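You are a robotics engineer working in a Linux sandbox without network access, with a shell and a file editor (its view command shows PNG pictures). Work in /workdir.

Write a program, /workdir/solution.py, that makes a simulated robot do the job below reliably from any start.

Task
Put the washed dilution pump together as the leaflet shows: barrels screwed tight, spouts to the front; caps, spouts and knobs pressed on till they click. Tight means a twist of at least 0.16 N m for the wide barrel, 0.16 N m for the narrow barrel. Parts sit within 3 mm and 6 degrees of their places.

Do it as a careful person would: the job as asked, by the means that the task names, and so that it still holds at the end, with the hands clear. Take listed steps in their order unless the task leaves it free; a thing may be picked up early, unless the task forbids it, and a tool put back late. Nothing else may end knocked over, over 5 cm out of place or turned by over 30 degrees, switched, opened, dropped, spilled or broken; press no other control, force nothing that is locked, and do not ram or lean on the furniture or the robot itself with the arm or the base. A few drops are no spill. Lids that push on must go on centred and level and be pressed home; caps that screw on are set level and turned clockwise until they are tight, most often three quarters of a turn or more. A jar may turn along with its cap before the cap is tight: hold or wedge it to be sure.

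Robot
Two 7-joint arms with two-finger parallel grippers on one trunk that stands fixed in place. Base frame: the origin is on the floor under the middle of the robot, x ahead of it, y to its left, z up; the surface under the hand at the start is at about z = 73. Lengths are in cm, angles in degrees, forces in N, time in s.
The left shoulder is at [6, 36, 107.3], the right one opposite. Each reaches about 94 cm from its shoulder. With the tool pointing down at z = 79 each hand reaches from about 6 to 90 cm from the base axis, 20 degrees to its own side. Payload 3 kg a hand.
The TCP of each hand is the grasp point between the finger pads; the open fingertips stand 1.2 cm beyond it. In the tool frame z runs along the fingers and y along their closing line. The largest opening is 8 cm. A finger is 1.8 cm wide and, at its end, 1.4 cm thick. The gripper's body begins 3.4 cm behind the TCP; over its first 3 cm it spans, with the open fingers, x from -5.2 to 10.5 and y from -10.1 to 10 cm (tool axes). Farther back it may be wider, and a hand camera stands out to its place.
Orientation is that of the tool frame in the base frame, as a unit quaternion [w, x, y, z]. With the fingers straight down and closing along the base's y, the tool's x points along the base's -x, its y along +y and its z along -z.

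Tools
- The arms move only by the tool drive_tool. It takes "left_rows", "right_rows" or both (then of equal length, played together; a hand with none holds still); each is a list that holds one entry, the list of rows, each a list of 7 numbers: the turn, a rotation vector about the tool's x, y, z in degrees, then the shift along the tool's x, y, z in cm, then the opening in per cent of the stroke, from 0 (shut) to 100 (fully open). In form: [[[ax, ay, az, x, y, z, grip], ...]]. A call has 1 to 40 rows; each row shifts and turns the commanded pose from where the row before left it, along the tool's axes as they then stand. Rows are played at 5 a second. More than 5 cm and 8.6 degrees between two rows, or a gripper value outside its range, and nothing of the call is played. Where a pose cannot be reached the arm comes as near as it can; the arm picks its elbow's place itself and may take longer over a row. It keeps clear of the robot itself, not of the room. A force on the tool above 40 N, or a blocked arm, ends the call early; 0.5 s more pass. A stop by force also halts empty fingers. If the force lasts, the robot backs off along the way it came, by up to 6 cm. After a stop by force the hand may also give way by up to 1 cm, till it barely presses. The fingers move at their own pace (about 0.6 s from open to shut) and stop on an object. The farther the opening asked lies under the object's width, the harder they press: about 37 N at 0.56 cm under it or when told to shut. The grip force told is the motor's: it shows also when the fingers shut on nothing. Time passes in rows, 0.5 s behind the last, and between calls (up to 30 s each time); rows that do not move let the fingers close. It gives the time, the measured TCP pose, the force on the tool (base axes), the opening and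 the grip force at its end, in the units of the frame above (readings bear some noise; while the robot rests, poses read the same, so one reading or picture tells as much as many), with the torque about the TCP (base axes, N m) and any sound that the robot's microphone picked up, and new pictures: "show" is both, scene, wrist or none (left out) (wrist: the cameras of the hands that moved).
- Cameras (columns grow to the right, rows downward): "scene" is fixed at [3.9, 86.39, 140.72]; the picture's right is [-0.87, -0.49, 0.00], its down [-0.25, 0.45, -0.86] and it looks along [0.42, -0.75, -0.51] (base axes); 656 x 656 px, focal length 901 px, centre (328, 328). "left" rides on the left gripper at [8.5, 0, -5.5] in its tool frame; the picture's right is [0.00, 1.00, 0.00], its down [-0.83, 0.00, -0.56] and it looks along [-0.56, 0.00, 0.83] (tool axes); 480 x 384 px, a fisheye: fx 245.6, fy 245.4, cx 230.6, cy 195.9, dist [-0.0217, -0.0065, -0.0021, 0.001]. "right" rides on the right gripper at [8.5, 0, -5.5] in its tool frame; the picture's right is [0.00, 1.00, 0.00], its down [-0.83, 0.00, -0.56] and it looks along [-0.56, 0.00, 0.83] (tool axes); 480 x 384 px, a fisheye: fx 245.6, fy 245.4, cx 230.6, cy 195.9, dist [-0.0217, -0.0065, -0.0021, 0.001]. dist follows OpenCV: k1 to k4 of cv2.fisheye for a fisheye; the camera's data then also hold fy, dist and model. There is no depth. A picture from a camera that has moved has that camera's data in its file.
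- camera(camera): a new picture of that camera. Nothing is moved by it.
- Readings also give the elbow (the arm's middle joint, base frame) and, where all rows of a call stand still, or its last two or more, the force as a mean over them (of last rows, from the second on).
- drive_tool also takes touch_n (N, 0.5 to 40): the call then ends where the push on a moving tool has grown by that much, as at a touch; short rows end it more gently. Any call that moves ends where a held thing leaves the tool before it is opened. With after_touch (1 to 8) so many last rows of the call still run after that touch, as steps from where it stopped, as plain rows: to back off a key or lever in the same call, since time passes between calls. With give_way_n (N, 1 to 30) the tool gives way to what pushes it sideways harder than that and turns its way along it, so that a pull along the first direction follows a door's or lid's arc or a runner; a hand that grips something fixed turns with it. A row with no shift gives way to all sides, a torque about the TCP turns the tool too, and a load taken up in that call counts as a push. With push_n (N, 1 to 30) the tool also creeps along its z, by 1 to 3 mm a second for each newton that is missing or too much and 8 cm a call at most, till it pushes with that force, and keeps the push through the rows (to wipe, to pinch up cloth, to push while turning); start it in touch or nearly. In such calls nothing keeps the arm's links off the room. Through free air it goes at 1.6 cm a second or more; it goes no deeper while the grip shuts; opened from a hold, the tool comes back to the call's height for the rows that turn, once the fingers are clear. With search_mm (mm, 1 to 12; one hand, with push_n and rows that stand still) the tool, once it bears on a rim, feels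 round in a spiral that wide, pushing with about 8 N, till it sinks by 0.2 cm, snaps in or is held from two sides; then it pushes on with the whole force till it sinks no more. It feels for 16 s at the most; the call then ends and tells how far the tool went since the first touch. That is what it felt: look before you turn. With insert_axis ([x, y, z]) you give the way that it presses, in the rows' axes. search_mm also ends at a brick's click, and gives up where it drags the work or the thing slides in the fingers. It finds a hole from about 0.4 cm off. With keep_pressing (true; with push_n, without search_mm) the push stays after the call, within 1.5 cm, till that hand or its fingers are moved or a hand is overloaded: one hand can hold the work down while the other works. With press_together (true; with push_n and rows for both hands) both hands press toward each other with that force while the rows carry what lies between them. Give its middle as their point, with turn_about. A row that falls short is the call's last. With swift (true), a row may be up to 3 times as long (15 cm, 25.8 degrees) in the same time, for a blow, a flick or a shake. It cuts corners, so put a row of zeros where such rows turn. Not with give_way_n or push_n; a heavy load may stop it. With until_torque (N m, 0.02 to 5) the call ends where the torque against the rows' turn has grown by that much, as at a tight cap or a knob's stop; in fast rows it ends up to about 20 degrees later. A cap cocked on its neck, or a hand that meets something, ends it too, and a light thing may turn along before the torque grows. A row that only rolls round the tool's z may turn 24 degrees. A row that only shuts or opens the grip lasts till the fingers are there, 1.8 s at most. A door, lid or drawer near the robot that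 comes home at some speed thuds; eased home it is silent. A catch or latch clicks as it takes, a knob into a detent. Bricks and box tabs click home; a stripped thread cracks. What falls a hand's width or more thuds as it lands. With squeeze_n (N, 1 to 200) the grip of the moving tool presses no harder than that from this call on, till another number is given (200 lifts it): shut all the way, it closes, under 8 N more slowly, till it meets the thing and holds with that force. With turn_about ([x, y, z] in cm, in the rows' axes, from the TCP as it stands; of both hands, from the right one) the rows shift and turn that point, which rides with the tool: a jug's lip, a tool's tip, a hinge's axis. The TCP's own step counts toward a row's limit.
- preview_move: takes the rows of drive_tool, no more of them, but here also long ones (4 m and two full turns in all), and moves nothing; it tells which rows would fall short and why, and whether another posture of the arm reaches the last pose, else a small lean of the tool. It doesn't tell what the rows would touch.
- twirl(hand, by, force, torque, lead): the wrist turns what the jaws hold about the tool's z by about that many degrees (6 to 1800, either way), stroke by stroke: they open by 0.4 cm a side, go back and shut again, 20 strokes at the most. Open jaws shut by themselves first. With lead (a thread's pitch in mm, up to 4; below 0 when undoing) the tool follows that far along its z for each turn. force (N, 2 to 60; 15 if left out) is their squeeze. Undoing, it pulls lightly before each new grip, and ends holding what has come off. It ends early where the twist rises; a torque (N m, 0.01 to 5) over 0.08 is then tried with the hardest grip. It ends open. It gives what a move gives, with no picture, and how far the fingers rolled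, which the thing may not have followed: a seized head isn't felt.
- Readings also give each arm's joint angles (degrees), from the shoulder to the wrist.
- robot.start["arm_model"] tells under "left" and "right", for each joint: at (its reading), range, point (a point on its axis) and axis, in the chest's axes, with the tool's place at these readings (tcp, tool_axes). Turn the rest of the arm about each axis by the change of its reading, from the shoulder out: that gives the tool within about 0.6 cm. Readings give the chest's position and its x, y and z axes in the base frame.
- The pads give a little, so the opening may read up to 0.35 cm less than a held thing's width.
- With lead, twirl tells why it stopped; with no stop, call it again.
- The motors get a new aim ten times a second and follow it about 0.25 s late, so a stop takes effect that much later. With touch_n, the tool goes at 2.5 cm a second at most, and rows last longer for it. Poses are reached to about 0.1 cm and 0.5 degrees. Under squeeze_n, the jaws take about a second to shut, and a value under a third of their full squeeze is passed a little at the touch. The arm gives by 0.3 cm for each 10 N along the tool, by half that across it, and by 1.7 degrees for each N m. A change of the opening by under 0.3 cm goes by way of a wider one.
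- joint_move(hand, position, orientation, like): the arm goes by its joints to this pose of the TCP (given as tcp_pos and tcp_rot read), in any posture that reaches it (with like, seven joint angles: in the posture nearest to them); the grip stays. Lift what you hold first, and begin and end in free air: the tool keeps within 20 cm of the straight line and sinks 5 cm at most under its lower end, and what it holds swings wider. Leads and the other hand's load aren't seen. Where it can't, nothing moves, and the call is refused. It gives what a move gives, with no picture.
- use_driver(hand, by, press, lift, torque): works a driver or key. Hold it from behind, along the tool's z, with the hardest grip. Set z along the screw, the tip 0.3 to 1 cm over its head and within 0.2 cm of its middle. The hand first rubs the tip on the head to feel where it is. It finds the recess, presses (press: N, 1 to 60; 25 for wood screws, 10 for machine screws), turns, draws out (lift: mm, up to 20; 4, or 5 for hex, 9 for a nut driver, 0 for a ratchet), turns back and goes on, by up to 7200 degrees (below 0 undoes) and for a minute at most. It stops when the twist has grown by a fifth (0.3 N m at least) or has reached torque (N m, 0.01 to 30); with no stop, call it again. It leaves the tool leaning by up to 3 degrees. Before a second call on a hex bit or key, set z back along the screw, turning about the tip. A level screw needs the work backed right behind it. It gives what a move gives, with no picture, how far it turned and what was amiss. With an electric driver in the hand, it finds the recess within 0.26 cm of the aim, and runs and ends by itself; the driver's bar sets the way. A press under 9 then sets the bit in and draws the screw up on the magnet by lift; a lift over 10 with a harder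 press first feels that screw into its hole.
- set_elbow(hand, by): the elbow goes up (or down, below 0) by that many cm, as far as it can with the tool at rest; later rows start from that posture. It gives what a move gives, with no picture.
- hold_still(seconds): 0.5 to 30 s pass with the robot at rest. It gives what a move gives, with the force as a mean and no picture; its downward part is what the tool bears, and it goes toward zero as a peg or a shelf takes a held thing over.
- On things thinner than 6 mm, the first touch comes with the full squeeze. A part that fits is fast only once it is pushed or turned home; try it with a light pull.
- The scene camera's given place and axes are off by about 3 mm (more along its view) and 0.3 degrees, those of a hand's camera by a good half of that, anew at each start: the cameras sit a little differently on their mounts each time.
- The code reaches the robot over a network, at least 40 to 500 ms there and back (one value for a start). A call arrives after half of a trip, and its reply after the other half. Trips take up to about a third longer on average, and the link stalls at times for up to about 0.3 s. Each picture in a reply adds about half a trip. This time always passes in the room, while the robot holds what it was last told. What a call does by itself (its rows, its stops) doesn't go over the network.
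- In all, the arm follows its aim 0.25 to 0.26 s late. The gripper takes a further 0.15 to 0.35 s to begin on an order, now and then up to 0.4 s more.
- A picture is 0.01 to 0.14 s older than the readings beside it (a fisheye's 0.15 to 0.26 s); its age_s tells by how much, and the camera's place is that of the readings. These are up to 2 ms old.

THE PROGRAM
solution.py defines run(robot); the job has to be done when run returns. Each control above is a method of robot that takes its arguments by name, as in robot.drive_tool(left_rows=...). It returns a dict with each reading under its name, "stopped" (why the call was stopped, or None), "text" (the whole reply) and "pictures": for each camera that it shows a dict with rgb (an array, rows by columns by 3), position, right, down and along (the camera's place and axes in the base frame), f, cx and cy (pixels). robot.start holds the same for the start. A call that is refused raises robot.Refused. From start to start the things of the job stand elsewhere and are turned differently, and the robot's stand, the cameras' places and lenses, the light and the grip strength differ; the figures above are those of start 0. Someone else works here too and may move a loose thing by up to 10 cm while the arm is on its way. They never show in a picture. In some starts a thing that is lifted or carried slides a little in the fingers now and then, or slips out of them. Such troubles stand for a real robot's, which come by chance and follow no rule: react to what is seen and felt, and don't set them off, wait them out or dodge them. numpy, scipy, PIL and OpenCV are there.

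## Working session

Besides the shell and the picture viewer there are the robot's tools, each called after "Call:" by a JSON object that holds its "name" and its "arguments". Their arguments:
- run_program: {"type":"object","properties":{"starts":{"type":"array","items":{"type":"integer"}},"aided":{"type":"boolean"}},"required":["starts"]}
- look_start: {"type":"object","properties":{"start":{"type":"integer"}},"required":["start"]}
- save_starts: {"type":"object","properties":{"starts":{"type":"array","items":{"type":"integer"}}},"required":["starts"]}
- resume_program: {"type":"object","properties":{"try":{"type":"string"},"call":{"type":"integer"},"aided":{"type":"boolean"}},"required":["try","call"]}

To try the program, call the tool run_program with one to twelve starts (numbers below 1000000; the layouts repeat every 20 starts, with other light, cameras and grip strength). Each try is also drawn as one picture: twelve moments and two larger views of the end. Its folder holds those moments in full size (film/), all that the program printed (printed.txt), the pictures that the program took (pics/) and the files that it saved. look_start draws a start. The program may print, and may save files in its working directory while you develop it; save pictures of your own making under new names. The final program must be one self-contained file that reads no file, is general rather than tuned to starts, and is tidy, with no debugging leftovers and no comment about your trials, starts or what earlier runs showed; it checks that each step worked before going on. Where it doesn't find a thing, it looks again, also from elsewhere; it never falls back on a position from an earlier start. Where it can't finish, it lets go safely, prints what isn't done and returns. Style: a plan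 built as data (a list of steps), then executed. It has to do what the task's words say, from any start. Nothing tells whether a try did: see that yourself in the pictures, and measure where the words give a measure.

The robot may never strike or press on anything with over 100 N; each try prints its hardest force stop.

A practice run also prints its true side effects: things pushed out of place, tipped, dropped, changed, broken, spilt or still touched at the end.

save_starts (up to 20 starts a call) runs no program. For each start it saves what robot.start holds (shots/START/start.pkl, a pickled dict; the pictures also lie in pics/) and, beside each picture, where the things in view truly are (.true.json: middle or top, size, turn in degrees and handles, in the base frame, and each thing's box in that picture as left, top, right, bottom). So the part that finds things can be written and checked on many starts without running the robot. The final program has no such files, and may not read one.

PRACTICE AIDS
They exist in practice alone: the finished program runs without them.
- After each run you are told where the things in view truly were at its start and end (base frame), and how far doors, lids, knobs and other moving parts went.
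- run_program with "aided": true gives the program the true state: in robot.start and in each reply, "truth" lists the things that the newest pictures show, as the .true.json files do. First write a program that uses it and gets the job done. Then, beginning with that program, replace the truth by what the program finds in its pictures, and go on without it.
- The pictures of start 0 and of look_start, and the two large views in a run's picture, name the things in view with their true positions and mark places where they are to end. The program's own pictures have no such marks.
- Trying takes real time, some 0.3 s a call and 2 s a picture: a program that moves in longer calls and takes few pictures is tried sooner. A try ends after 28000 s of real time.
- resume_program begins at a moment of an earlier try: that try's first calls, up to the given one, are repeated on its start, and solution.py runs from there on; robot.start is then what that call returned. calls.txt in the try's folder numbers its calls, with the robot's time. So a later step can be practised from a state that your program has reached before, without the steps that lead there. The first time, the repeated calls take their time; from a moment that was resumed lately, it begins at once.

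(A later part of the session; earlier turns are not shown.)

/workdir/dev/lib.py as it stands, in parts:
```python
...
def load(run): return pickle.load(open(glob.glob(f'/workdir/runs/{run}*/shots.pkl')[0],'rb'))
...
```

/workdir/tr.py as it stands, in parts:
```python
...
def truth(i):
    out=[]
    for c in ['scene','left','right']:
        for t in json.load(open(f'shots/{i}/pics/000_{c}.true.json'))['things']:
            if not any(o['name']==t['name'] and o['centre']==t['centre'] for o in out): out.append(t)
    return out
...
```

```bash
cd /workdir && cat src/c_vision.py dev/lib.py dev/lab.py dev/tune.py tr.py mont.py
```

```text
# ----------------------------------------------------------------------------- pictures

class Camera:
    """A lens, and the correction of its mount that calibration finds."""

    def __init__(self, picture):
        self.focal = np.array([picture["f"], picture.get("fy", picture["f"])], float)
        self.centre = np.array([picture["cx"], picture["cy"]], float)
        self.dist = picture.get("dist")
        self.size = np.array(picture["rgb"].shape[1::-1])
        self.mount = np.zeros(6)

    def bend(self, angle):
        if self.dist is None:
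            return np.tan(np.minimum(angle, 1.5))
        k, square = self.dist, angle * angle
        return angle * (1 + square * (k[0] + square * (k[1] + square * (k[2] + square * k[3]))))

    def project(self, local):
        radius = np.hypot(local[..., 0], local[..., 1]) + 1e-9
        scale = self.bend(np.arctan2(radius, local[..., 2])) / radius
        return local[..., :2] * scale[..., None] * self.focal + self.centre

    def unproject(self, pixels):
        flat = (pixels - self.centre) / self.focal
        angles = np.linspace(0, 1.5, 300)
        angle = np.interp(np.linalg.norm(flat, axis=-1), self.bend(angles), angles)[..., None]
        return np.concatenate([unit(flat) * np.sin(angle), np.cos(angle)], -1)


def sample(image, pixels):
    """Values of an image at pixel positions; nothing outside it."""
    flat = np.asarray(pixels, np.float32).reshape(-1, 2)
    padded = np.zeros((-(-max(len(flat), 1) // 1000) * 1000, 2), np.float32)
    padded[:len(flat)] = flat
    values = cv2.remap(image, padded.reshape(-1, 1000, 2), None, cv2.INTER_LINEAR)
    return values.reshape(len(padded), -1)[:len(flat)].reshape(pixels.shape[:-1] + image.shape[2:])


def blur(image, sigma):
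    return cv2.GaussianBlur(image, (0, 0), sigma)


def gradients(image):
    return cv2.Scharr(image, -1, 1, 0) / 32, cv2.Scharr(image, -1, 0, 1) / 32


def ramp(value, low, high):
    return np.clip((value - low) / (high - low), 0, 1)


class View:
    """One picture, with the maps that are drawn from it."""
    LENS_ANGLE = 1.02

    def __init__(self, camera, picture, tool=None, opening=None):
        self.camera, self.tool, self.opening = camera, tool, opening
        self.pixels = np.asarray(picture["rgb"], np.uint8)
        axes = np.array([picture["right"], picture["down"], picture["along"]], float).T
        self.told = pose_of(picture["position"], Rotation.from_matrix(axes).as_matrix())
        self.maps = {}

    @property
    def pose(self):
        return self.told @ pose_of(self.camera.mount[:3], turn(self.camera.mount[3:], 1))

    @property
    def eye(self):
        return carry(self.told, self.camera.mount[:3])

    def project(self, points):
        return self.camera.project(carry(inverse(self.pose), points))

    def rays(self, pixels):
        return self.camera.unproject(np.asarray(pixels, float)) @ self.pose[:3, :3].T

    def cached(self, key, make):
        if key not in self.maps:
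            self.maps[key] = np.asarray(make(), np.float32)
        return self.maps[key]

    @property
    def rgb(self):
        return self.cached("rgb", lambda: blur(self.pixels.astype(np.float32), 0.6))

    def depth(self):
        """How far each pixel sees before the robot's own hand is in the way."""
        def make():
            width, height = self.camera.size
            if self.tool is None:
                return np.pad(np.full((height - 6, width - 6), 1e3), 3)
            pixels = grid(np.arange(0.5, height, 2), np.arange(0.5, width, 2))[:, ::-1]
            to_tool = inverse(self.tool) @ self.pose
            local = self.camera.unproject(pixels)
            far = gripper_shape(round(self.opening, 1)).meet(to_tool[:3, 3], local @ to_tool[:3, :3].T)
            far = np.where(local[:, 2] > np.cos(self.LENS_ANGLE), np.minimum(far, 1e3), 0)
            far = ndimage.minimum_filter(far.reshape(height // 2, width // 2), 3, mode="constant")
            return far.repeat(2, 0).repeat(2, 1)
        return self.cached("depth", make)

    def sees(self, points, pixels=None):
        pixels = self.project(points) if pixels is None else pixels
        column, row = np.moveaxis(np.clip(np.rint(pixels), 0, self.camera.size - 1).astype(int), -1, 0)
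        return np.linalg.norm(points - self.eye, axis=-1) < self.depth()[row, column]

    def paint(self, name):
        """How strongly each pixel shows this paint."""
        def make():
            r, g, b = np.moveaxis(self.rgb, -1, 0)
            total = r + g + b + 20
            if name == "blue":
                return ramp((b - r) / total, 0.0, 0.2)
            if name == "orange":
                return ramp((r - b) / total, 0.14, 0.34) * ramp((g - b) / total, 0.04, 0.11)
            if name == "red":
                return ramp((r - g) / total, 0.1, 0.3) * ramp((g - b) / total, 0.15, 0.08)
            return np.log(total) * (1.0 if name == "white" else -1.0)
        return self.cached(name, make)

    def edge_field(self, name, sigma):
        """Edge directions: signed ones up a paint's slope or, with no paint, doubled angles of any edge."""
        def make():
            if name:
                gx, gy = gradients(self.paint(name))
                pair = np.dstack([gx, gy]) / np.sqrt(gx * gx + gy * gy + 0.06 ** 2)[..., None]
            else:
                gx, gy = gradients(np.log(self.rgb + 15))
                xx, yy, xy = (gx * gx).mean(2), (gy * gy).mean(2), (gx * gy).mean(2)
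                pair = np.dstack([xx - yy, 2 * xy]) / (xx + yy + 0.035 ** 2)[..., None]
            return blur(pair, sigma)
        return self.cached((name, sigma), make)

    def trace(self, shape, pose, coarse=1.0):
        """The shape's outline in this picture: points, pixels, unit normals, pixels per cm across, paints."""
        points, across, paints = shape.outline(carry(inverse(pose), self.eye), coarse)
        points, across = carry(pose, points), across @ pose[:3, :3].T
        along = unit(np.cross(points - self.eye, across))
        pixels, beside, ahead = self.project(np.stack([points, points + 0.01 * across, points + 0.01 * along]))
        normals = unit(ahead - pixels)[:, ::-1] * (1, -1)
        scale = np.sum((beside - pixels) * normals, 1) / 0.01
        return points, pixels, normals * np.sign(scale)[:, None], across * np.abs(scale)[:, None], paints

    def agreement(self, pixels, normals, paints, sigma):
        """For each outline pixel, from -1 to 1: is there such an edge in the picture?"""
        result = np.zeros(pixels.shape[:-1], np.float32)
        for name in set(paints):
            mine = paints == name
            nx, ny = normals[mine].T
            wanted = (nx, ny) if name else (nx * nx - ny * ny, 2 * nx * ny)
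            found = sample(self.edge_field(name, sigma), pixels[..., mine, :])
            result[..., mine] = found[..., 0] * wanted[0] + found[..., 1] * wanted[1]
        return result

    def nearest_edges(self, pixels, normals, paints, window):
        """Offset along each normal to the best edge within about the window, and that edge's weight."""
        offsets = np.arange(-np.ceil(window) - 2, np.ceil(window) + 2.1, 0.5)
        line = pixels[:, None] + normals[:, None] * offsets[:, None]
        colour = sample(self.rgb, line)
        level = colour.mean((1, 2))[:, None] + 30
        strength = np.linalg.norm(np.gradient(colour, axis=1), axis=2) * 2 / level
        for name in set(paints) - {""}:
            mine = paints == name
            slope = np.gradient(sample(self.paint(name), line[mine]), axis=1) * 2
            strength[mine] *= ramp(ndimage.maximum_filter1d(slope, 3, axis=1), 0.0, 0.08)
        left, middle, right = strength[:, :-2], strength[:, 1:-1], strength[:, 2:]
        liking = np.sqrt(middle) * np.exp(-0.5 * (offsets[1:-1] / window) ** 2)
        best = np.where((middle >= left) & (middle > right), liking, 0).argmax(1)
        left, middle, right = (a[np.arange(len(best)), best] for a in (left, middle, right))
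        fine = np.clip(0.5 * (right - left) / np.maximum(2 * middle - left - right, 1e-6), -0.5, 0.5)
        return offsets[1:-1][best] + 0.5 * fine, middle ** 2 / (middle ** 2 + 0.08 ** 2)


# ----------------------------------------------------------------------------- fitting shapes to pictures

FREE = (2.0, 2.0, 2.0, 20.0, 20.0, 20.0)
LEVEL = (2.0, 2.0, 2.0, 0.01, 0.01, 20.0)
MOUNT_DOUBT = np.array([0.17, 0.17, 0.17, 0.17, 0.17, 0.17])


def fit(shape, pose, views, doubt=FREE, axes=np.eye(3), windows=(5, 4, 3, 2, 1.5, 1.5), calibrate=False):
    """Moves a pose onto the pictures' edges. doubt: its spread in cm and degrees along and about the axes."""
    cameras = list({id(v.camera): v.camera for v in views}.values()) if calibrate else []
    stiffness = 1 / np.concatenate([doubt] + [MOUNT_DOUBT] * len(cameras)) ** 2
    moved = np.concatenate([np.zeros(6)] + [c.mount for c in cameras])
    for window in windows:
        middle = carry(pose, shape.middle)
        normal, pull = np.diag(stiffness), -stiffness * moved
        for view in views:
            traced = view.trace(shape, pose)
            points, pixels, normals, slope, paints = (a[view.sees(traced[0], traced[1])] for a in traced)
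            if len(points) < 5:
                continue
            offset, weight = view.nearest_edges(pixels, normals, paints, window)
            weight *= 0.5 / (1 + (offset / (0.45 * window)) ** 2) ** 2
            rows = np.zeros((len(points), len(moved)))
            rows[:, :6] = np.hstack([slope @ axes, np.radians(np.cross(points - middle, slope) @ axes)])
            if calibrate:
                k, own = 6 + 6 * cameras.index(view.camera), view.pose[:3, :3]
                rows[:, k:k + 6] = -np.hstack([slope @ own, np.radians(np.cross(points - view.eye, slope) @ own)])
            normal, pull = normal + rows.T @ (rows * weight[:, None]), pull + rows.T @ (weight * offset)
        step = np.linalg.solve(normal, pull)
        moved += step
        pose = shifted(turned(pose, turn(axes @ step[3:6], 1), middle), axes @ step[:3])
        for k, camera in enumerate(cameras):
            camera.mount = moved[6 + 6 * k:12 + 6 * k].copy()
    return pose


def match(shape, pose, views):
    """How well the pictures bear a pose out: near 0 for nothing, 0.5 and more for a clear thing."""
    total = count = 0.0
    for view in views:
        points, pixels, normals, _, paints = view.trace(shape, pose)
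        seen = view.sees(points, pixels)
        if seen.any():
            weight = np.where(paints[seen] == "", 0.6, 1.0) / len(points)
            total += view.agreement(pixels[seen], normals[seen], paints[seen], 0.7) @ weight
            count += weight.sum()
    return total / max(count, 0.3)

import glob, pickle
for _f in sorted(glob.glob('/workdir/src/[a-y]_*.py')): exec(compile(open(_f).read(),_f,'exec'))
np.set_printoptions(precision=2,suppress=True,linewidth=170)
def load(run): return pickle.load(open(glob.glob(f'/workdir/runs/{run}*/shots.pkl')[0],'rb'))
def tool_of(r,h):
    q=r[h+'_tcp_rot']; return pose_of(r[h+'_tcp_pos'],Rotation.from_quat([*q[1:],q[0]]).as_matrix())
def views_of(S,cams=None,names=('left','right')):
    cams={} if cams is None else cams; out=[]
    for r in S:
        for n,p in r['pictures'].items():
            if n in names:
                c=cams.setdefault(n,Camera(p)); v=View(c,p) if n=='scene' else View(c,p,tool_of(r,n),r[n+'_opening']); v.name=n; v.truth=r.get('truth'); out.append(v)
    return out
def draw(view,items,size=400,half=None,gamma=.75,dots=True):
    """crop around the first item, with outlines"""
    tr=[view.trace(s,p) for s,p in items]
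    px=tr[0][1]; c=(px.min(0)+px.max(0))/2; half=half or (px.max(0)-px.min(0)).max()*.62+4; k=size/(2*half)
    M=np.array([[k,0,size/2-k*c[0]],[0,k,size/2-k*c[1]]])
    im=cv2.warpAffine(view.pixels[...,::-1].copy(),M,(size,size),flags=cv2.INTER_CUBIC); im=(255*(im/255.)**gamma).astype(np.uint8)
    for t in tr if dots else []:
        for u,pt,s in zip(t[1],t[4],view.sees(t[0],t[1])):
            q=M@[*u,1]
            if s and np.abs(q).max()<1e4: cv2.circle(im,(int(q[0]*16),int(q[1]*16)),18,(0,255,0) if pt else (255,0,255),-1,cv2.LINE_AA,4)
    return im
import sys; sys.path.insert(0,'/workdir')
from mont import mont
import os, sys, time, pickle
import numpy as np, cv2
from scipy.spatial.transform import Rotation as Rot
np.set_printoptions(precision=2,suppress=True,linewidth=160)
DOWN=np.diag([-1.,1,-1])
def rot(ax,a): return Rot.from_euler(ax,a,degrees=True).as_matrix()
def ori(yaw,pitch=0,roll=0): return rot('z',yaw)@DOWN@rot('y',pitch)@rot('x',roll)
def pose(r,h):
    q=r[h+'_tcp_rot']; return np.array(r[h+'_tcp_pos']), Rot.from_quat([q[1],q[2],q[3],q[0]]).as_matrix()
CAM=np.array([8.5,0,-5.5]); AL=np.array([-.562,0,.827])
class Lab:
    def __init__(s,robot):
        s.robot=robot; s.r=robot.start; s.shots=[]; s.g={h:min(100,max(0,s.r[h+'_opening']/8*100)) for h in('left','right')}
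        for h in s.g:
            if s.r[h+'_grip_force']>3: s.g[h]=0
        s.truth={}
        s.upd(s.r)
    def upd(s,r):
        s.r=r; seen={}
        for t in r.get('truth') or []:
            k=seen.get(t['name'],0); seen[t['name']]=k+1; s.truth[t['name']+('2' if k else '')]=t
        if r.get('pictures'): s.shots.append(r)
        return r
    def pose(s,h): return pose(s.r,h)
    def rep(s,h,tag=''):
        r=s.r; p,R=s.pose(h)
        extra=[l for l in r['text'].split('\n') if not l.startswith(('clock','left','right','chest'))]
        print(tag,h[0],r['clock'],p,'F',r[h+'_ft_force'],'T',r[h+'_ft_torque'],'o',r[h+'_opening'],r[h+'_grip_force'],'STOP' if r['stopped'] else '',*[e.replace('the commanded pose now lies on the row\'s line, as far along as the tool got','').replace('the force on the tool changed by as much as was asked','touch') for e in extra if not e.startswith('stops so')])
    def rows(s,h,rows,tag='',**k):
        r=s.upd(s.robot.drive_tool(**{h+'_rows':[[[float(x) for x in w] for w in rows]]},**k)); s.g[h]=rows[-1][6]
        if tag: s.rep(h,tag)
        return r
    def go(s,h,p,R=None,g=None,step=3,rest=0,tag='',**k):
        p0,R0=s.pose(h); R=R0 if R is None else R; p=np.array(p,float); g=s.g[h] if g is None else g
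        rv=Rot.from_matrix(R0.T@R).as_rotvec()
        n=min(40-rest,max(1,int(np.ceil(max(np.linalg.norm(p-p0)/step,np.degrees(np.linalg.norm(rv))/8)))))
        rows=[]
        for i in range(n):
            Ri=R0@Rot.from_rotvec(rv*i/n).as_matrix()
            rows.append([*np.degrees(rv/n),*(Ri.T@(p-p0)/n),g])
        rows+=[[0]*6+[g]]*rest
        r=s.rows(h,rows,**k)
        p1,R1=s.pose(h); s.err=(p1-p,np.degrees(Rot.from_matrix(R1@R.T).as_rotvec()))
        if tag: s.rep(h,tag)
        if not r['stopped'] and (np.linalg.norm(s.err[0])>.4 or np.linalg.norm(s.err[1])>1.5): print('  off',*s.err)
        return r
    def exact(s,h,p,R=None,**k):
        R=s.pose(h)[1] if R is None else R
        s.go(h,p,R,rest=2); return s.go(h,p,R,rest=2,**k)
    def rel(s,h,d,**k): return s.go(h,s.pose(h)[0]+np.array(d),**k)
    def grip(s,h,g,n=1,**k): return s.rows(h,[[0]*6+[g]]*n,**k)
    def over(s,h,p,R,z=93,**k):
        p0,R0=s.pose(h)
        if p0[2]<z-.5: s.go(h,[p0[0],p0[1],z],R0)
        s.go(h,[p[0],p[1],max(z,p[2])],R)
        return s.go(h,p,R,rest=2,**k)
    def look(s,h,target,yaw,dist,pitch=0,z=93):
        R=ori(yaw,pitch); return s.over(h,np.array(target)-R@(CAM+AL*dist),R,z=z,show='wrist')
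    def cam(s,c):
        r=s.robot.camera(camera=c); q=dict(s.r); q['pictures']=r['pictures']; q['truth']=r.get('truth'); s.upd(q); return q
    def save(s): pickle.dump(s.shots,open('shots.pkl','wb'))

    def tr(s,*names):
        r=s.cam('scene')
        for t in r['truth']:
            if any(n in t['name'] for n in names) and 'yaw' in t: print('    ',t['name'],t['centre'],t['yaw'],t['tilt'],t['foot_top_z'])
    def park(s,h): s.over(h,[40,45 if h=='left' else -42,108],ori(0),z=104)
    def settle(s,h,p,R=None,tol=.04,**k):
        p=np.array(p,float)
        for i in range(6):
            s.go(h,p,R,rest=1)
            if np.linalg.norm(s.err[0][:2])<tol: break
        print('   settle',i+1,s.err[0])
    def pick(s,h,name,z,yaw=0,w=50,sq=20,xy=None,zt=95):
        c=s.truth[name]['centre'] if xy is None else xy; p=[c[0],c[1],z]
        s.over(h,[c[0],c[1],z+3],ori(yaw),g=w,z=zt); s.go(h,p,touch_n=6,step=.5); s.settle(h,p,tol=.06)
        off=np.array(c[:2])-s.pose(h)[0][:2]; R=s.pose(h)[1]
        s.grip(h,0,squeeze_n=sq,tag=name); s.zg=s.pose(h)[0][2]; s.offx=float(off@R[:2,0])
        s.rel(h,[0,0,2],step=.7)
    def to(s,h,xy,z,yaw=0,zt=95):
        R=ori(yaw); p=np.array([*(np.array(xy)-s.offx*R[:2,0]),z]); s.over(h,p+[0,0,1],R,z=zt); s.settle(h,p,R)
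import sys; sys.path.insert(0,'dev')
from lib import *
def tune(make,d,pose,vs,fixed=(),doubt=LEVEL,calibrate=False,n=6,w0=3):
    d=np.array(d,float)
    for it in range(n):
        pose=fit(make(d),pose,vs,doubt,windows=(max(1.5,w0-it*.5),1.5),calibrate=calibrate)
        A=[];b=[];W=[]
        for v in vs:
            t=v.trace(make(d),pose); s=v.sees(t[0],t[1]); P,px,nn,sl,pt=(a[s] for a in t)
            off,w=v.nearest_edges(px,nn,pt,max(1.5,w0-it*.5)); w=w/(1+(off/.8)**2)**2
            J=np.zeros((len(P),len(d)))
            for k in range(len(d)):
                if k in fixed: continue
                e=d.copy(); e[k]+=.002; Q=v.trace(make(e),pose)[0]
                D=np.linalg.norm(P[:,None]-Q[None],axis=2); j=D.argmin(1); ok=D.min(1)<.01
                J[:,k]=np.sum((Q[j]-P)*sl,1)/.002*ok
            A.append(J);b.append(off);W.append(w)
        A,b,W=np.vstack(A),np.concatenate(b),np.concatenate(W)
        d+=np.linalg.solve(A.T@(A*W[:,None])+np.eye(len(d))*20,A.T@(W*b))
    print(d,pose[:3,3],turn_vector(pose[:3,:3]),'match',match(make(d),pose,vs),'rms',np.sqrt((W*b*b).sum()/W.sum()))
    return d,pose

import copy
def group(items):
    ps=[];cl=[];holes=[]
    for sh,p in items:
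        for q in sh.pieces: q=copy.copy(q); q.at=pose_of(p)@q.at; ps.append(q)
        for q in sh.clear: q=copy.copy(q); q.at=pose_of(p)@q.at; cl.append(q)
        holes+=[(x+p[0],y+p[1],z+p[2],r,f) for x,y,z,r,f in sh.holes]
    return Shape(ps,holes,cl,.2)
def base(d):
    lx,ly,h,px,py,ph,bx,by,sx,bh,r1,r2,h1,h2,hs=d
    return Shape([Box((-px,-py,0),(px,py,ph),None),Box((-lx,-ly,ph),(lx,ly,h),'white'),rod(r1,h,bh,at=pose_of((bx,by,0))),rod(r2,h,bh,at=pose_of((bx,-by,0)))],
      holes=[(bx,by,bh,h1,1),(bx,-by,bh,h2,1),(sx,by,h,hs,1),(sx,-by,h,hs,1)],pitch=.4)
import json,glob,pickle
def truth(i):
    out=[]
    for c in ['scene','left','right']:
        for t in json.load(open(f'shots/{i}/pics/000_{c}.true.json'))['things']:
            if not any(o['name']==t['name'] and o['centre']==t['centre'] for o in out): out.append(t)
    return out
if __name__=='__main__':
    import collections
    d=collections.defaultdict(list)
    for i in range(20):
        for t in truth(i): d[t['name']].append((i,t))
    for n,l in d.items():
        print(n, l[0][1].get('size'))
        print('  '+' | '.join(f"{i}:{t['centre'][0]:.0f},{t['centre'][1]:.0f},{t.get('foot_top_z',[0])[0]:.1f} y{t.get('yaw',0):.0f}"+(f" T{t['tilt']}" if t.get('tilt') else '') for i,t in l))
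    for i in range(20):
        s=pickle.load(open(f'shots/{i}/start.pkl','rb'))
        print(i,s['left_tcp_pos'],s['right_tcp_pos'],s['chest position'],s['pictures']['scene']['position'],s['pictures']['scene']['f'],s['pictures']['left']['f'],s['pictures']['left']['cx'],s['pictures']['left']['rgb'].shape)
import sys,cv2,numpy as np
def mont(ims,cols,scale=1,out='v/a.png'):
    ims=[cv2.resize(i,None,fx=scale,fy=scale,interpolation=cv2.INTER_CUBIC) for i in ims]
    h=max(i.shape[0] for i in ims);w=max(i.shape[1] for i in ims)
    rows=-(-len(ims)//cols); M=np.zeros((rows*h,cols*w,3),np.uint8)
    for k,i in enumerate(ims): M[k//cols*h:k//cols*h+i.shape[0],k%cols*w:k%cols*w+i.shape[1]]=i
    cv2.imwrite(out,M)
if __name__=='__main__':
    mont([cv2.imread(f) for f in sys.argv[3:]],int(sys.argv[1]),float(sys.argv[2]))
```

View /workdir/start0/pics/000_scene.png

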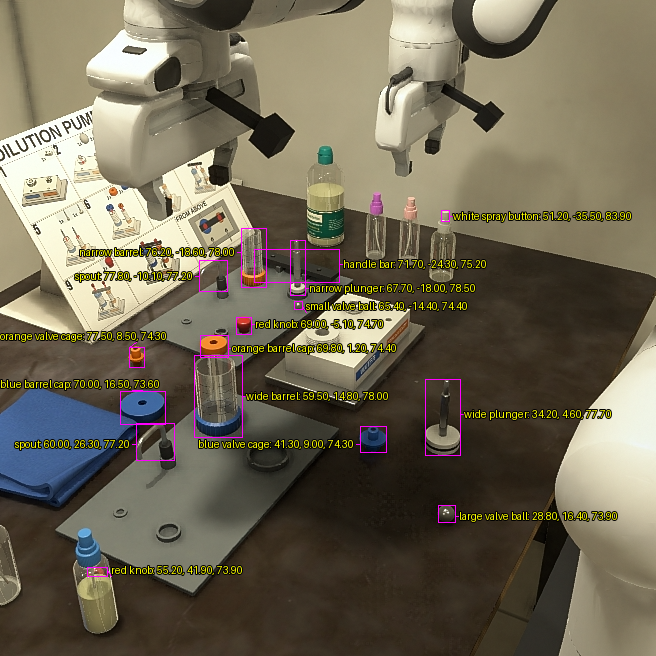

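```bash
cd /workdir && cat t.py solution.py; ls runs/007_start0 runs/007_start0/film; cat runs/007_start0/log.txt 2>/dev/null | head -80; python3 -c "
from tr import *
for t in truth(0): print(t)
"
```

```text
import sys; sys.path.insert(0,'dev')
from tune import *
cams={}
v9=views_of(load('009'),cams,('left',))[-4:]
cams['left'].mount=pickle.load(open('mount0.pkl','rb'))['left']
ims=[]
for v in v9:
    B,A=np.meshgrid(np.arange(5,-5,-1/60)+23.6,np.arange(5,-5,-1/60)+54.5)
    im=sample(v.pixels,v.project(np.dstack([A,B,A*0+74.3])))[...,::-1].copy(); im=(255*(im/255.)**.7).astype(np.uint8)
    for k in range(0,600,60): cv2.line(im,(0,k),(10,k),(0,255,0)); cv2.line(im,(k,0),(k,10),(0,255,0))
    ims.append(im)
mont(ims,2,.85)
import sys; sys.path.insert(0,'/workdir/dev')
from lab import *
sys.stdout=open('log.txt','w',buffering=1)
def run(robot):
    L=Lab(robot); h='left'; L.g[h]=100
    L.go('right',[55,-30,102],ori(0))
    for yaw,pitch,d in((0,25,13),(-90,25,13),(0,0,15),(60,10,15)): L.look(h,[56.6,24.8,74.5],yaw,d,pitch,z=88)
    print(L.truth['spout'],L.truth.get('spout2'))
    L.save()
runs/007_start0:
calls.txt
film
film.png
log.txt
pics
printed.txt
shots.pkl
solution.py

runs/007_start0/film:
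00_0s.png
01_18s.png
02_42s.png
03_57s.png
04_75s.png
05_100s.png
06_123s.png
07_159s.png
08_179s.png
09_243s.png
10_315s.png
11_335s.png
   settle 1 [0.01 0.01 0.02]
large valve ball l 16.7 [28.8  16.41 74.36] F [0.5, 0.4, 0.1] T [-0.01, 0.02, 0.01] o 1.65 18.2 
  off [ 0.41  0.04 -0.1 ] [-0.08  0.08 -0.  ]
   settle 6 [ 0.05 -0.03  0.24]
rel l 34.5 [54.68 -2.5  80.44] F [0.2, 0.7, -0.7] T [0.0, 0.0, 0.01] o 3.14 0.1 
  off [-0.24  0.07 -1.18] [0.   0.   0.11]
  off [-0.46 -0.08  0.18] [0.   0.11 0.23]
     large valve ball [54.6, -2.5, 76.9] 96.0 0 [76.0, 77.8]
     small valve ball [65.4, -14.4, 74.4] 41.0 0 [73.8, 75.0]
  off [0.1  0.02 0.43] [-0.14 -0.97  0.13]
   settle 6 [1.14 0.52 2.74]
small valve ball r 61.0 [ 66.58 -13.87  77.92] F [0.5, 0.5, 5.2] T [-0.25, 0.0, 0.04] o 0.0 0.1 
   settle 6 [0.05 0.03 0.23]
rel r 78.6 [ 54.77 -11.62  80.43] F [1.0, -0.6, 0.3] T [0.03, -0.01, -0.01] o 2.39 0.0 
  off [-0.11 -0.22 -1.18] [-0.23  0.34  0.  ]
     large valve ball [54.6, -2.5, 76.9] 96.0 0 [76.0, 77.8]
     small valve ball [65.4, -14.4, 74.4] 41.0 0 [73.8, 75.0]
   settle 2 [-0.01  0.03 -0.04]
blue valve cage l 99.6 [41.29  9.03 75.87] F [0.0, 0.0, -0.2] T [0.01, -0.03, 0.01] o 1.22 19.8 
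   settle 6 [-0.02  0.02  0.01]
down l 116.1 [54.57 -2.49 81.22] F [0.5, -0.3, -0.2] T [-0.06, 0.0, 0.02] o 1.21 19.5 STOP stopped in row 6 (left hand): touch; 
search l 123.1 [54.68 -2.46 80.79] F [-0.7, -0.3, -0.3] T [-0.01, 0.05, 0.02] o 1.22 20.4 STOP the left tool went since the first touch: [0.1, 0.02, -0.06] stopped in row 3 (left hand): it sank and bears again, or is held from two sides; the commanded pose is now the measured one
rel l 124.5 [54.68 -2.46 80.78] F [0.3, 0.4, 0.7] T [0.02, -0.02, -0.01] o 2.8 0.0 
  off [ 0.02  0.39 -0.12] [ 0.23 -0.23  0.11]
   settle 1 [ 0.05  0.02 -0.03]
orange valve cage l 137.4 [77.55  8.51 75.87] F [0.1, 0.2, -0.3] T [-0.01, -0.02, 0.0] o 1.24 17.4 
   settle 6 [0.06 0.03 0.  ]
down l 154.2 [ 54.7  -11.6   81.93] F [-0.6, -0.3, -0.4] T [0.02, 0.01, 0.01] o 1.24 17.5 STOP stopped in row 2 (left hand): touch; 
search l 157.3 [ 54.63 -11.59  80.87] F [-0.3, 0.1, 0.1] T [-0.02, -0.05, -0.01] o 1.24 18.1 STOP the left tool went since the first touch: [-0.06, 0.04, -1.02] stopped in row 3 (left hand): it sank and bears again, or is held from two sides; the commanded pose is now the measured one
rel l 158.5 [ 54.63 -11.6   80.87] F [-0.2, 0.0, 0.3] T [-0.02, 0.03, -0.03] o 2.82 0.2 
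     blue valve cage [54.6, -2.5, 79.4] 42.0 0 [78.0, 80.7]
     small valve ball [65.4, -14.4, 74.4] 41.0 0 [73.8, 75.0]
     orange valve cage [54.6, -11.6, 79.4] -33.0 0 [78.0, 80.7]
   settle 1 [-0.02  0.02 -0.06]
wide barrel l 181.0 [59.49 14.82 81.45] F [0.3, -0.9, 0.6] T [-0.04, 0.01, 0.02] o 4.83 17.6 
   settle 6 [0.06 0.02 0.01]
down l 197.1 [54.73 -2.44 86.84] F [-0.1, 0.1, 0.1] T [0.0, 0.04, -0.02] o 4.83 17.3 STOP stopped in row 6 (left hand): touch; 
push l 198.4 [54.61 -2.51 86.56] F [-3.0, -0.9, 5.5] T [0.06, 0.03, 0.01] o 4.83 17.9 
twirl l 242.5 [54.54 -2.5  86.09] F [-0.4, 0.1, 0.3] T [0.0, 0.01, -0.01] o 7.3 0.0  fingers rolled: 720.0 strokes: 5
     wide barrel [54.6, -2.5, 82.6] -106.0 0 [78.3, 86.8]
     blue barrel cap [70.0, 16.5, 73.6] -97.0 0 [73.0, 74.3]
     narrow barrel [76.2, -18.6, 78.0] 176.0 0 [73.8, 82.3]
     orange barrel cap [69.8, 1.2, 74.4] 45.0 0 [73.8, 75.1]
twirl l 281.8 [54.63 -2.47 85.81] F [-0.2, 0.5, -0.1] T [-0.05, 0.02, -0.02] o 7.23 0.0 STOP fingers rolled: 341.0 strokes: 4 stopped: the twist at the wrist rose to the torque asked for
     wide barrel [54.6, -2.5, 82.3] -98.0 0 [78.0, 86.5]
     blue barrel cap [70.0, 16.5, 73.6] -97.0 0 [73.0, 74.3]
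     narrow barrel [76.2, -18.6, 78.0] 176.0 0 [73.8, 82.3]
     orange barrel cap [69.8, 1.2, 74.4] 45.0 0 [73.8, 75.1]
   settle 1 [ 0.01 -0.01 -0.01]
narrow barrel r 303.6 [ 76.21 -18.61  81.49] F [0.1, 0.1, 0.1] T [-0.01, 0.03, -0.01] o 2.9 17.7 
   settle 4 [0.02 0.03 0.01]
down r 320.8 [ 54.5  -11.76  84.53] F [0.3, -0.1, -0.3] T [0.02, -0.05, 0.03] o 0.0 29.1 
push r 322.1 [ 54.51 -11.74  83.93] F [0.1, -0.1, -0.3] T [0.01, 0.0, -0.03] o 0.0 28.3 
twirl r 324.6 [ 54.51 -11.74  83.95] F [-1.0, 0.8, -0.1] T [-0.02, -0.01, 0.02] o 0.0 28.8 STOP fingers rolled: 0.0 strokes: 0 stopped: the jaws are shut, and hold nothing
     wide barrel [54.6, -2.5, 82.3] -98.0 0 [78.0, 86.5]
     blue barrel cap [70.0, 16.5, 73.6] -97.0 0 [73.0, 74.3]
     narrow barrel [76.3, -18.5, 78.0] -171.0 0 [73.8, 82.3]
     orange barrel cap [69.8, 1.2, 74.4] 45.0 0 [73.8, 75.1]
  off [-0.03  0.44 -0.02] [ 0.11  0.   -0.11]
     blue valve cage [54.6, -2.5, 79.4] 42.0 0 [78.0, 80.7]
     small valve ball [65.4, -14.4, 74.4] 41.0 0 [73.8, 75.0]
     orange valve cage [54.6, -11.5, 79.4] -33.0 0 [78.0, 80.7]
     wide barrel [54.6, -2.5, 82.3] -98.0 0 [78.0, 86.5]
     blue barrel cap [70.0, 16.5, 73.6] -97.0 0 [73.0, 74.3]
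     narrow barrel [76.3, -18.5, 78.0] -171.0 0 [73.8, 82.3]
     orange barrel cap [69.8, 1.2, 74.4] 45.0 0 [73.8, 75.1]
{'name': 'large valve ball', 'centre': [28.8, 16.4, 73.9], 'size': [1.8, 1.8, 1.8], 'yaw': -174.0, 'tilt': 0, 'foot_top_z': [73.0, 74.8], 'box': [438, 505, 455, 522]}
{'name': 'blue valve cage', 'centre': [41.3, 9.0, 74.3], 'size': [3.1, 3.1, 2.7], 'yaw': 38.0, 'tilt': 0, 'foot_top_z': [73.0, 75.7], 'box': [360, 426, 386, 452]}
{'name': 'wide plunger', 'centre': [34.2, 4.6, 77.7], 'size': [4.0, 4.0, 9.4], 'yaw': -109.0, 'tilt': 0, 'foot_top_z': [73.0, 82.3], 'box': [425, 379, 460, 455]}
{'name': 'small valve ball', 'centre': [65.4, -14.4, 74.4], 'size': [1.2, 1.2, 1.2], 'yaw': 41.0, 'tilt': 0, 'foot_top_z': [73.8, 75.0], 'box': [294, 301, 302, 309]}
{'name': 'orange valve cage', 'centre': [77.5, 8.5, 74.3], 'size': [2.1, 2.1, 2.7], 'yaw': -55.0, 'tilt': 0, 'foot_top_z': [73.0, 75.7], 'box': [129, 347, 144, 367]}
{'name': 'narrow plunger', 'centre': [67.7, -18.0, 78.5], 'size': [2.3, 2.3, 9.4], 'yaw': 176.0, 'tilt': 0, 'foot_top_z': [73.8, 83.1], 'box': [290, 240, 305, 295]}
{'name': 'handle bar', 'centre': [71.7, -24.3, 75.2], 'size': [15.0, 2.4, 0.8], 'yaw': 176.0, 'tilt': 0, 'foot_top_z': [74.8, 75.6], 'box': [254, 249, 339, 282]}
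{'name': 'wide barrel', 'centre': [59.5, 14.8, 78.0], 'size': [5.4, 5.4, 8.5], 'yaw': -106.0, 'tilt': 0, 'foot_top_z': [73.8, 82.3], 'box': [194, 355, 242, 437]}
{'name': 'blue barrel cap', 'centre': [70.0, 16.5, 73.6], 'size': [5.4, 5.4, 1.3], 'yaw': -97.0, 'tilt': 0, 'foot_top_z': [73.0, 74.3], 'box': [120, 391, 165, 424]}
{'name': 'spout', 'centre': [60.0, 26.3, 77.2], 'size': [1.5, 5.3, 6.6], 'yaw': 180.0, 'tilt': 4, 'foot_top_z': [73.7, 80.7], 'box': [136, 423, 174, 460]}
{'name': 'red knob', 'centre': [55.2, 41.9, 73.9], 'size': [2.1, 2.1, 1.9], 'yaw': 101.0, 'tilt': 180, 'foot_top_z': [73.0, 74.9], 'box': [87, 567, 107, 576]}
{'name': 'narrow barrel', 'centre': [76.2, -18.6, 78.0], 'size': [3.6, 3.6, 8.5], 'yaw': 176.0, 'tilt': 0, 'foot_top_z': [73.8, 82.3], 'box': [241, 228, 266, 287]}
{'name': 'orange barrel cap', 'centre': [69.8, 1.2, 74.4], 'size': [3.6, 3.6, 1.3], 'yaw': 45.0, 'tilt': 0, 'foot_top_z': [73.8, 75.1], 'box': [200, 335, 228, 357]}
{'name': 'spout', 'centre': [77.8, -10.1, 77.2], 'size': [1.5, 5.3, 6.6], 'yaw': 176.0, 'tilt': 4, 'foot_top_z': [73.7, 80.7], 'box': [199, 260, 227, 291]}
{'name': 'red knob', 'centre': [69.0, -5.1, 74.7], 'size': [2.1, 2.1, 1.9], 'yaw': 109.0, 'tilt': 0, 'foot_top_z': [73.8, 75.7], 'box': [236, 317, 251, 334]}
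{'name': 'white spray button', 'centre': [51.2, -35.5, 83.9], 'handles': [[51.2, -35.5, 84.5]], 'moves': 'slides', 'axis': [0.0, 0.0, -1.0], 'now': -0.0, 'shut_open': [0.0, 0.5], 'box': [441, 210, 449, 221]}
```

```bash
cd /workdir && python3 -c "
import pickle,numpy as np
s=pickle.load(open('shots/0/start.pkl','rb'))
print(s.keys())
for h in ('left','right'):
    m=s['arm_model'][h]
    print(h,m.keys() if isinstance(m,dict) else type(m))
    for k,v in m.items():
        if isinstance(v,list) and isinstance(v[0],dict):
            for j in v: print('   ',j)
        else: print(k,v)
for i in range(20):
    s=pickle.load(open(f'shots/{i}/start.pkl','rb')); print(i,s['chest position'],s['chest axes'][0],s['left_tcp_pos'],s['right_tcp_pos'])
import glob
for run in ('006','008'):
  S=pickle.load(open(glob.glob(f'runs/{run}*/shots.pkl')[0],'rb'))
  for r in S[::3]:
    print(r['left_tcp_pos'],r['left_joint angles'],r['left_elbow'])
"
```

```text
dict_keys(['stopped', 'text', 'clock', 'left_tcp_pos', 'left_tcp_rot', 'left_ft_force', 'left_ft_torque', 'left_opening', 'left_grip_force', 'left_joint angles', 'left_elbow', 'right_tcp_pos', 'right_tcp_rot', 'right_ft_force', 'right_ft_torque', 'right_opening', 'right_grip_force', 'right_joint angles', 'right_elbow', 'chest position', 'chest axes', 'pictures', 'arm_model'])
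left dict_keys(['at', 'range', 'point', 'axis', 'slides', 'tcp', 'tool_axes'])
at [8.44, -8.6, 6.51, 126.23, 1.1, 62.32, 14.34]
range [[-164.0, 164.0], [-99.0, 99.0], [-164.0, 164.0], [6.0, 174.0], [-164.0, 164.0], [-33.0, 179.0], [-209.0, 119.0]]
point [[6.0, 36.0, 0.0], [6.0, 36.0, 0.0], [1.33, 36.69, 31.24], [9.21, 34.58, 32.47], [45.82, 25.04, 21.93], [45.82, 25.04, 21.93], [54.34, 22.86, 11.23]]
axis [[0.0, 0.0, -1.0], [0.1468, 0.9892, 0.0], [0.1479, -0.0219, -0.9888], [0.2566, 0.9664, 0.0169], [-0.8578, 0.2197, 0.4646], [0.2481, 0.9687, 0.0], [0.0001, 0.0, 1.0]]
slides [False, False, False, False, False, False, False]
tcp [54.34, 22.86, 1.23]
tool_axes [[-1.0, 0.0003, 0.0001], [0.0003, 1.0, 0.0], [-0.0001, 0.0, -1.0]]
right dict_keys(['at', 'range', 'point', 'axis', 'slides', 'tcp', 'tool_axes'])
at [13.88, -7.61, 5.74, 140.67, 1.04, 46.9, 18.88]
range [[-164.0, 164.0], [-99.0, 99.0], [-164.0, 164.0], [6.0, 174.0], [-164.0, 164.0], [-33.0, 179.0], [-209.0, 119.0]]
point [[6.0, -36.0, 0.0], [6.0, -36.0, 0.0], [1.94, -37.0, 31.32], [9.64, -34.25, 32.41], [41.46, -23.22, 12.2], [41.46, -23.22, 12.2], [49.78, -20.38, 1.5]]
axis [[0.0, 0.0, 1.0], [-0.2399, 0.9708, 0.0], [-0.1286, -0.0318, 0.9912], [-0.3349, 0.9422, -0.0132], [0.691, 0.236, -0.6832], [-0.3232, 0.9463, 0.0001], [0.0, 0.0001, -1.0]]
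slides [False, False, False, False, False, False, False]
tcp [49.78, -20.38, -8.5]
tool_axes [[-1.0, 0.0005, 0.0], [0.0005, 1.0, 0.0001], [0.0, 0.0001, -1.0]]
0 [0.0, -0.01, 107.3] [1.0, -0.0004, 0.0] [54.35, 22.81, 108.53] [49.77, -20.42, 98.8]
1 [-0.01, -0.01, 107.29] [1.0, -0.0004, 0.0] [48.95, 20.8, 105.44] [58.58, -25.01, 105.28]
2 [0.0, 0.0, 107.31] [1.0, -0.0004, 0.0] [61.35, 32.7, 101.04] [64.83, -19.61, 100.83]
3 [-0.02, 0.01, 107.3] [1.0, -0.0004, 0.0] [51.59, 14.98, 105.25] [46.85, -29.1, 106.57]
4 [0.0, -0.0, 107.3] [1.0, -0.0004, 0.0] [47.65, 30.94, 106.79] [48.6, -18.94, 101.34]
5 [0.0, 0.0, 107.31] [1.0, -0.0004, 0.0] [64.74, 20.67, 99.12] [50.08, -20.31, 103.4]
6 [-0.01, -0.01, 107.3] [1.0, -0.0004, 0.0] [56.88, 22.22, 105.28] [55.09, -21.83, 107.47]
7 [0.01, -0.0, 107.29] [1.0, -0.0004, 0.0] [49.98, 12.0, 101.39] [56.47, -24.92, 104.15]
8 [-0.02, 0.01, 107.3] [1.0, -0.0004, 0.0] [51.74, 21.03, 103.32] [64.79, -22.92, 98.93]
9 [-0.0, 0.01, 107.3] [1.0, -0.0004, 0.0] [57.57, 22.21, 105.11] [54.95, -27.97, 101.8]
10 [0.02, -0.01, 107.29] [1.0, 0.0, 0.0] [55.22, 19.01, 108.56] [55.82, -31.41, 108.92]
11 [0.02, -0.01, 107.31] [1.0, -0.0004, 0.0] [59.71, 32.49, 102.79] [56.85, -23.61, 107.81]
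12 [-0.01, 0.02, 107.31] [1.0, -0.0004, 0.0] [55.8, 29.59, 102.75] [58.63, -30.6, 104.86]
13 [0.0, 0.01, 107.31] [1.0, -0.0004, 0.0] [56.04, 21.97, 107.39] [61.19, -27.9, 102.29]
14 [-0.0, 0.02, 107.29] [1.0, -0.0004, 0.0] [50.23, 21.41, 108.74] [55.7, -24.29, 105.81]
15 [-0.0, -0.02, 107.32] [1.0, -0.0004, 0.0] [55.67, 27.05, 102.19] [64.89, -18.64, 99.35]
16 [-0.01, -0.01, 107.31] [1.0, -0.0004, 0.0] [56.04, 36.62, 104.95] [52.26, -13.57, 106.7]
17 [0.0, 0.01, 107.3] [1.0, -0.0004, 0.0] [60.46, 16.12, 102.75] [56.48, -33.77, 101.05]
18 [0.01, -0.01, 107.32] [1.0, 0.0, 0.0] [56.68, 30.8, 106.66] [53.31, -20.91, 106.77]
19 [0.01, 0.0, 107.3] [1.0, 0.0, 0.0] [47.78, 20.47, 106.75] [52.61, -30.23, 102.66]
[54.35, 22.81, 108.53] [8.4, -8.6, 6.5, 126.2, 1.1, 62.3, 14.3] [9.18, 34.31, 139.84]
[49.81, -0.19, 100.77] [21.8, 7.7, 18.2, 119.1, -2.6, 53.7, -49.0] [16.32, 29.21, 137.98]
[77.48, 8.47, 75.88] [14.4, 65.7, 10.5, 61.8, -11.6, 53.3, 25.6] [36.55, 26.62, 112.83]
[70.67, 16.45, 78.26] [16.4, 46.4, 0.1, 92.9, 2.7, 43.9, 103.8] [33.5, 27.96, 122.98]
[50.13, -1.98, 107.97] [16.2, 6.4, 25.5, 109.9, -3.2, 64.8, -46.8] [15.39, 29.27, 137.55]
[50.0, 0.93, 104.03] [29.2, 4.2, 9.6, 118.2, -1.3, 57.5, -50.2] [14.54, 29.91, 138.18]
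[59.47, 14.83, 81.56] [11.5, 28.7, 9.7, 121.3, -9.5, 30.8, 28.1] [27.4, 30.0, 130.99]
[59.94, 26.27, 80.61] [13.4, 26.4, -2.9, 127.2, 2.5, 26.1, 98.8] [26.99, 31.5, 131.89]
[55.89, 20.87, 98.2] [90.5, 98.7, -108.7, 123.3, 87.3, 110.2, 118.8] [13.61, 4.41, 104.79]
[58.36, 5.43, 100.16] [66.1, 37.9, -59.8, 124.8, 119.8, 108.2, -47.8] [21.83, 18.13, 129.82]
[58.31, 5.41, 100.19] [66.0, 37.8, -59.7, 124.8, 119.7, 108.1, -47.8] [21.83, 18.13, 129.82]
[54.61, 3.05, 101.69] [69.3, 33.1, -59.4, 127.9, 117.0, 108.9, -46.4] [19.96, 19.18, 131.49]
[54.61, 3.05, 101.69] [69.3, 33.1, -59.3, 127.9, 116.9, 108.8, -46.5] [19.96, 19.18, 131.49]
[54.61, 3.03, 101.69] [69.1, 33.0, -59.2, 127.9, 116.9, 108.7, -46.5] [19.96, 19.18, 131.49]
[54.61, 3.05, 101.7] [69.0, 32.8, -59.0, 127.9, 116.7, 108.6, -46.5] [20.04, 19.3, 131.43]
[54.35, 22.81, 108.53] [8.4, -8.6, 6.5, 126.2, 1.1, 62.3, 14.3] [9.18, 34.31, 139.84]
[49.91, 12.13, 111.97] [10.6, -10.9, 16.8, 123.2, 3.6, 66.8, 25.9] [7.22, 33.15, 139.57]
[60.96, 26.52, 86.48] [-19.9, 22.9, 29.2, 125.2, -18.0, 36.1, -127.4] [25.51, 38.58, 133.62]
[53.65, 18.07, 100.09] [-64.2, 58.6, 98.4, 126.6, -60.0, 77.9, 30.6] [24.85, 56.26, 124.53]
[40.06, 45.02, 108.01] [-115.8, 79.9, 124.6, 145.3, -55.5, 100.1, 35.8] [-1.25, 66.29, 117.52]
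[40.07, 45.01, 108.01] [-115.8, 79.9, 124.6, 145.3, -55.5, 100.1, 35.8] [-1.13, 66.3, 117.43]
[40.05, 45.02, 108.01] [-115.8, 79.9, 124.6, 145.3, -55.5, 100.1, 35.7] [-0.76, 66.37, 117.34]
```

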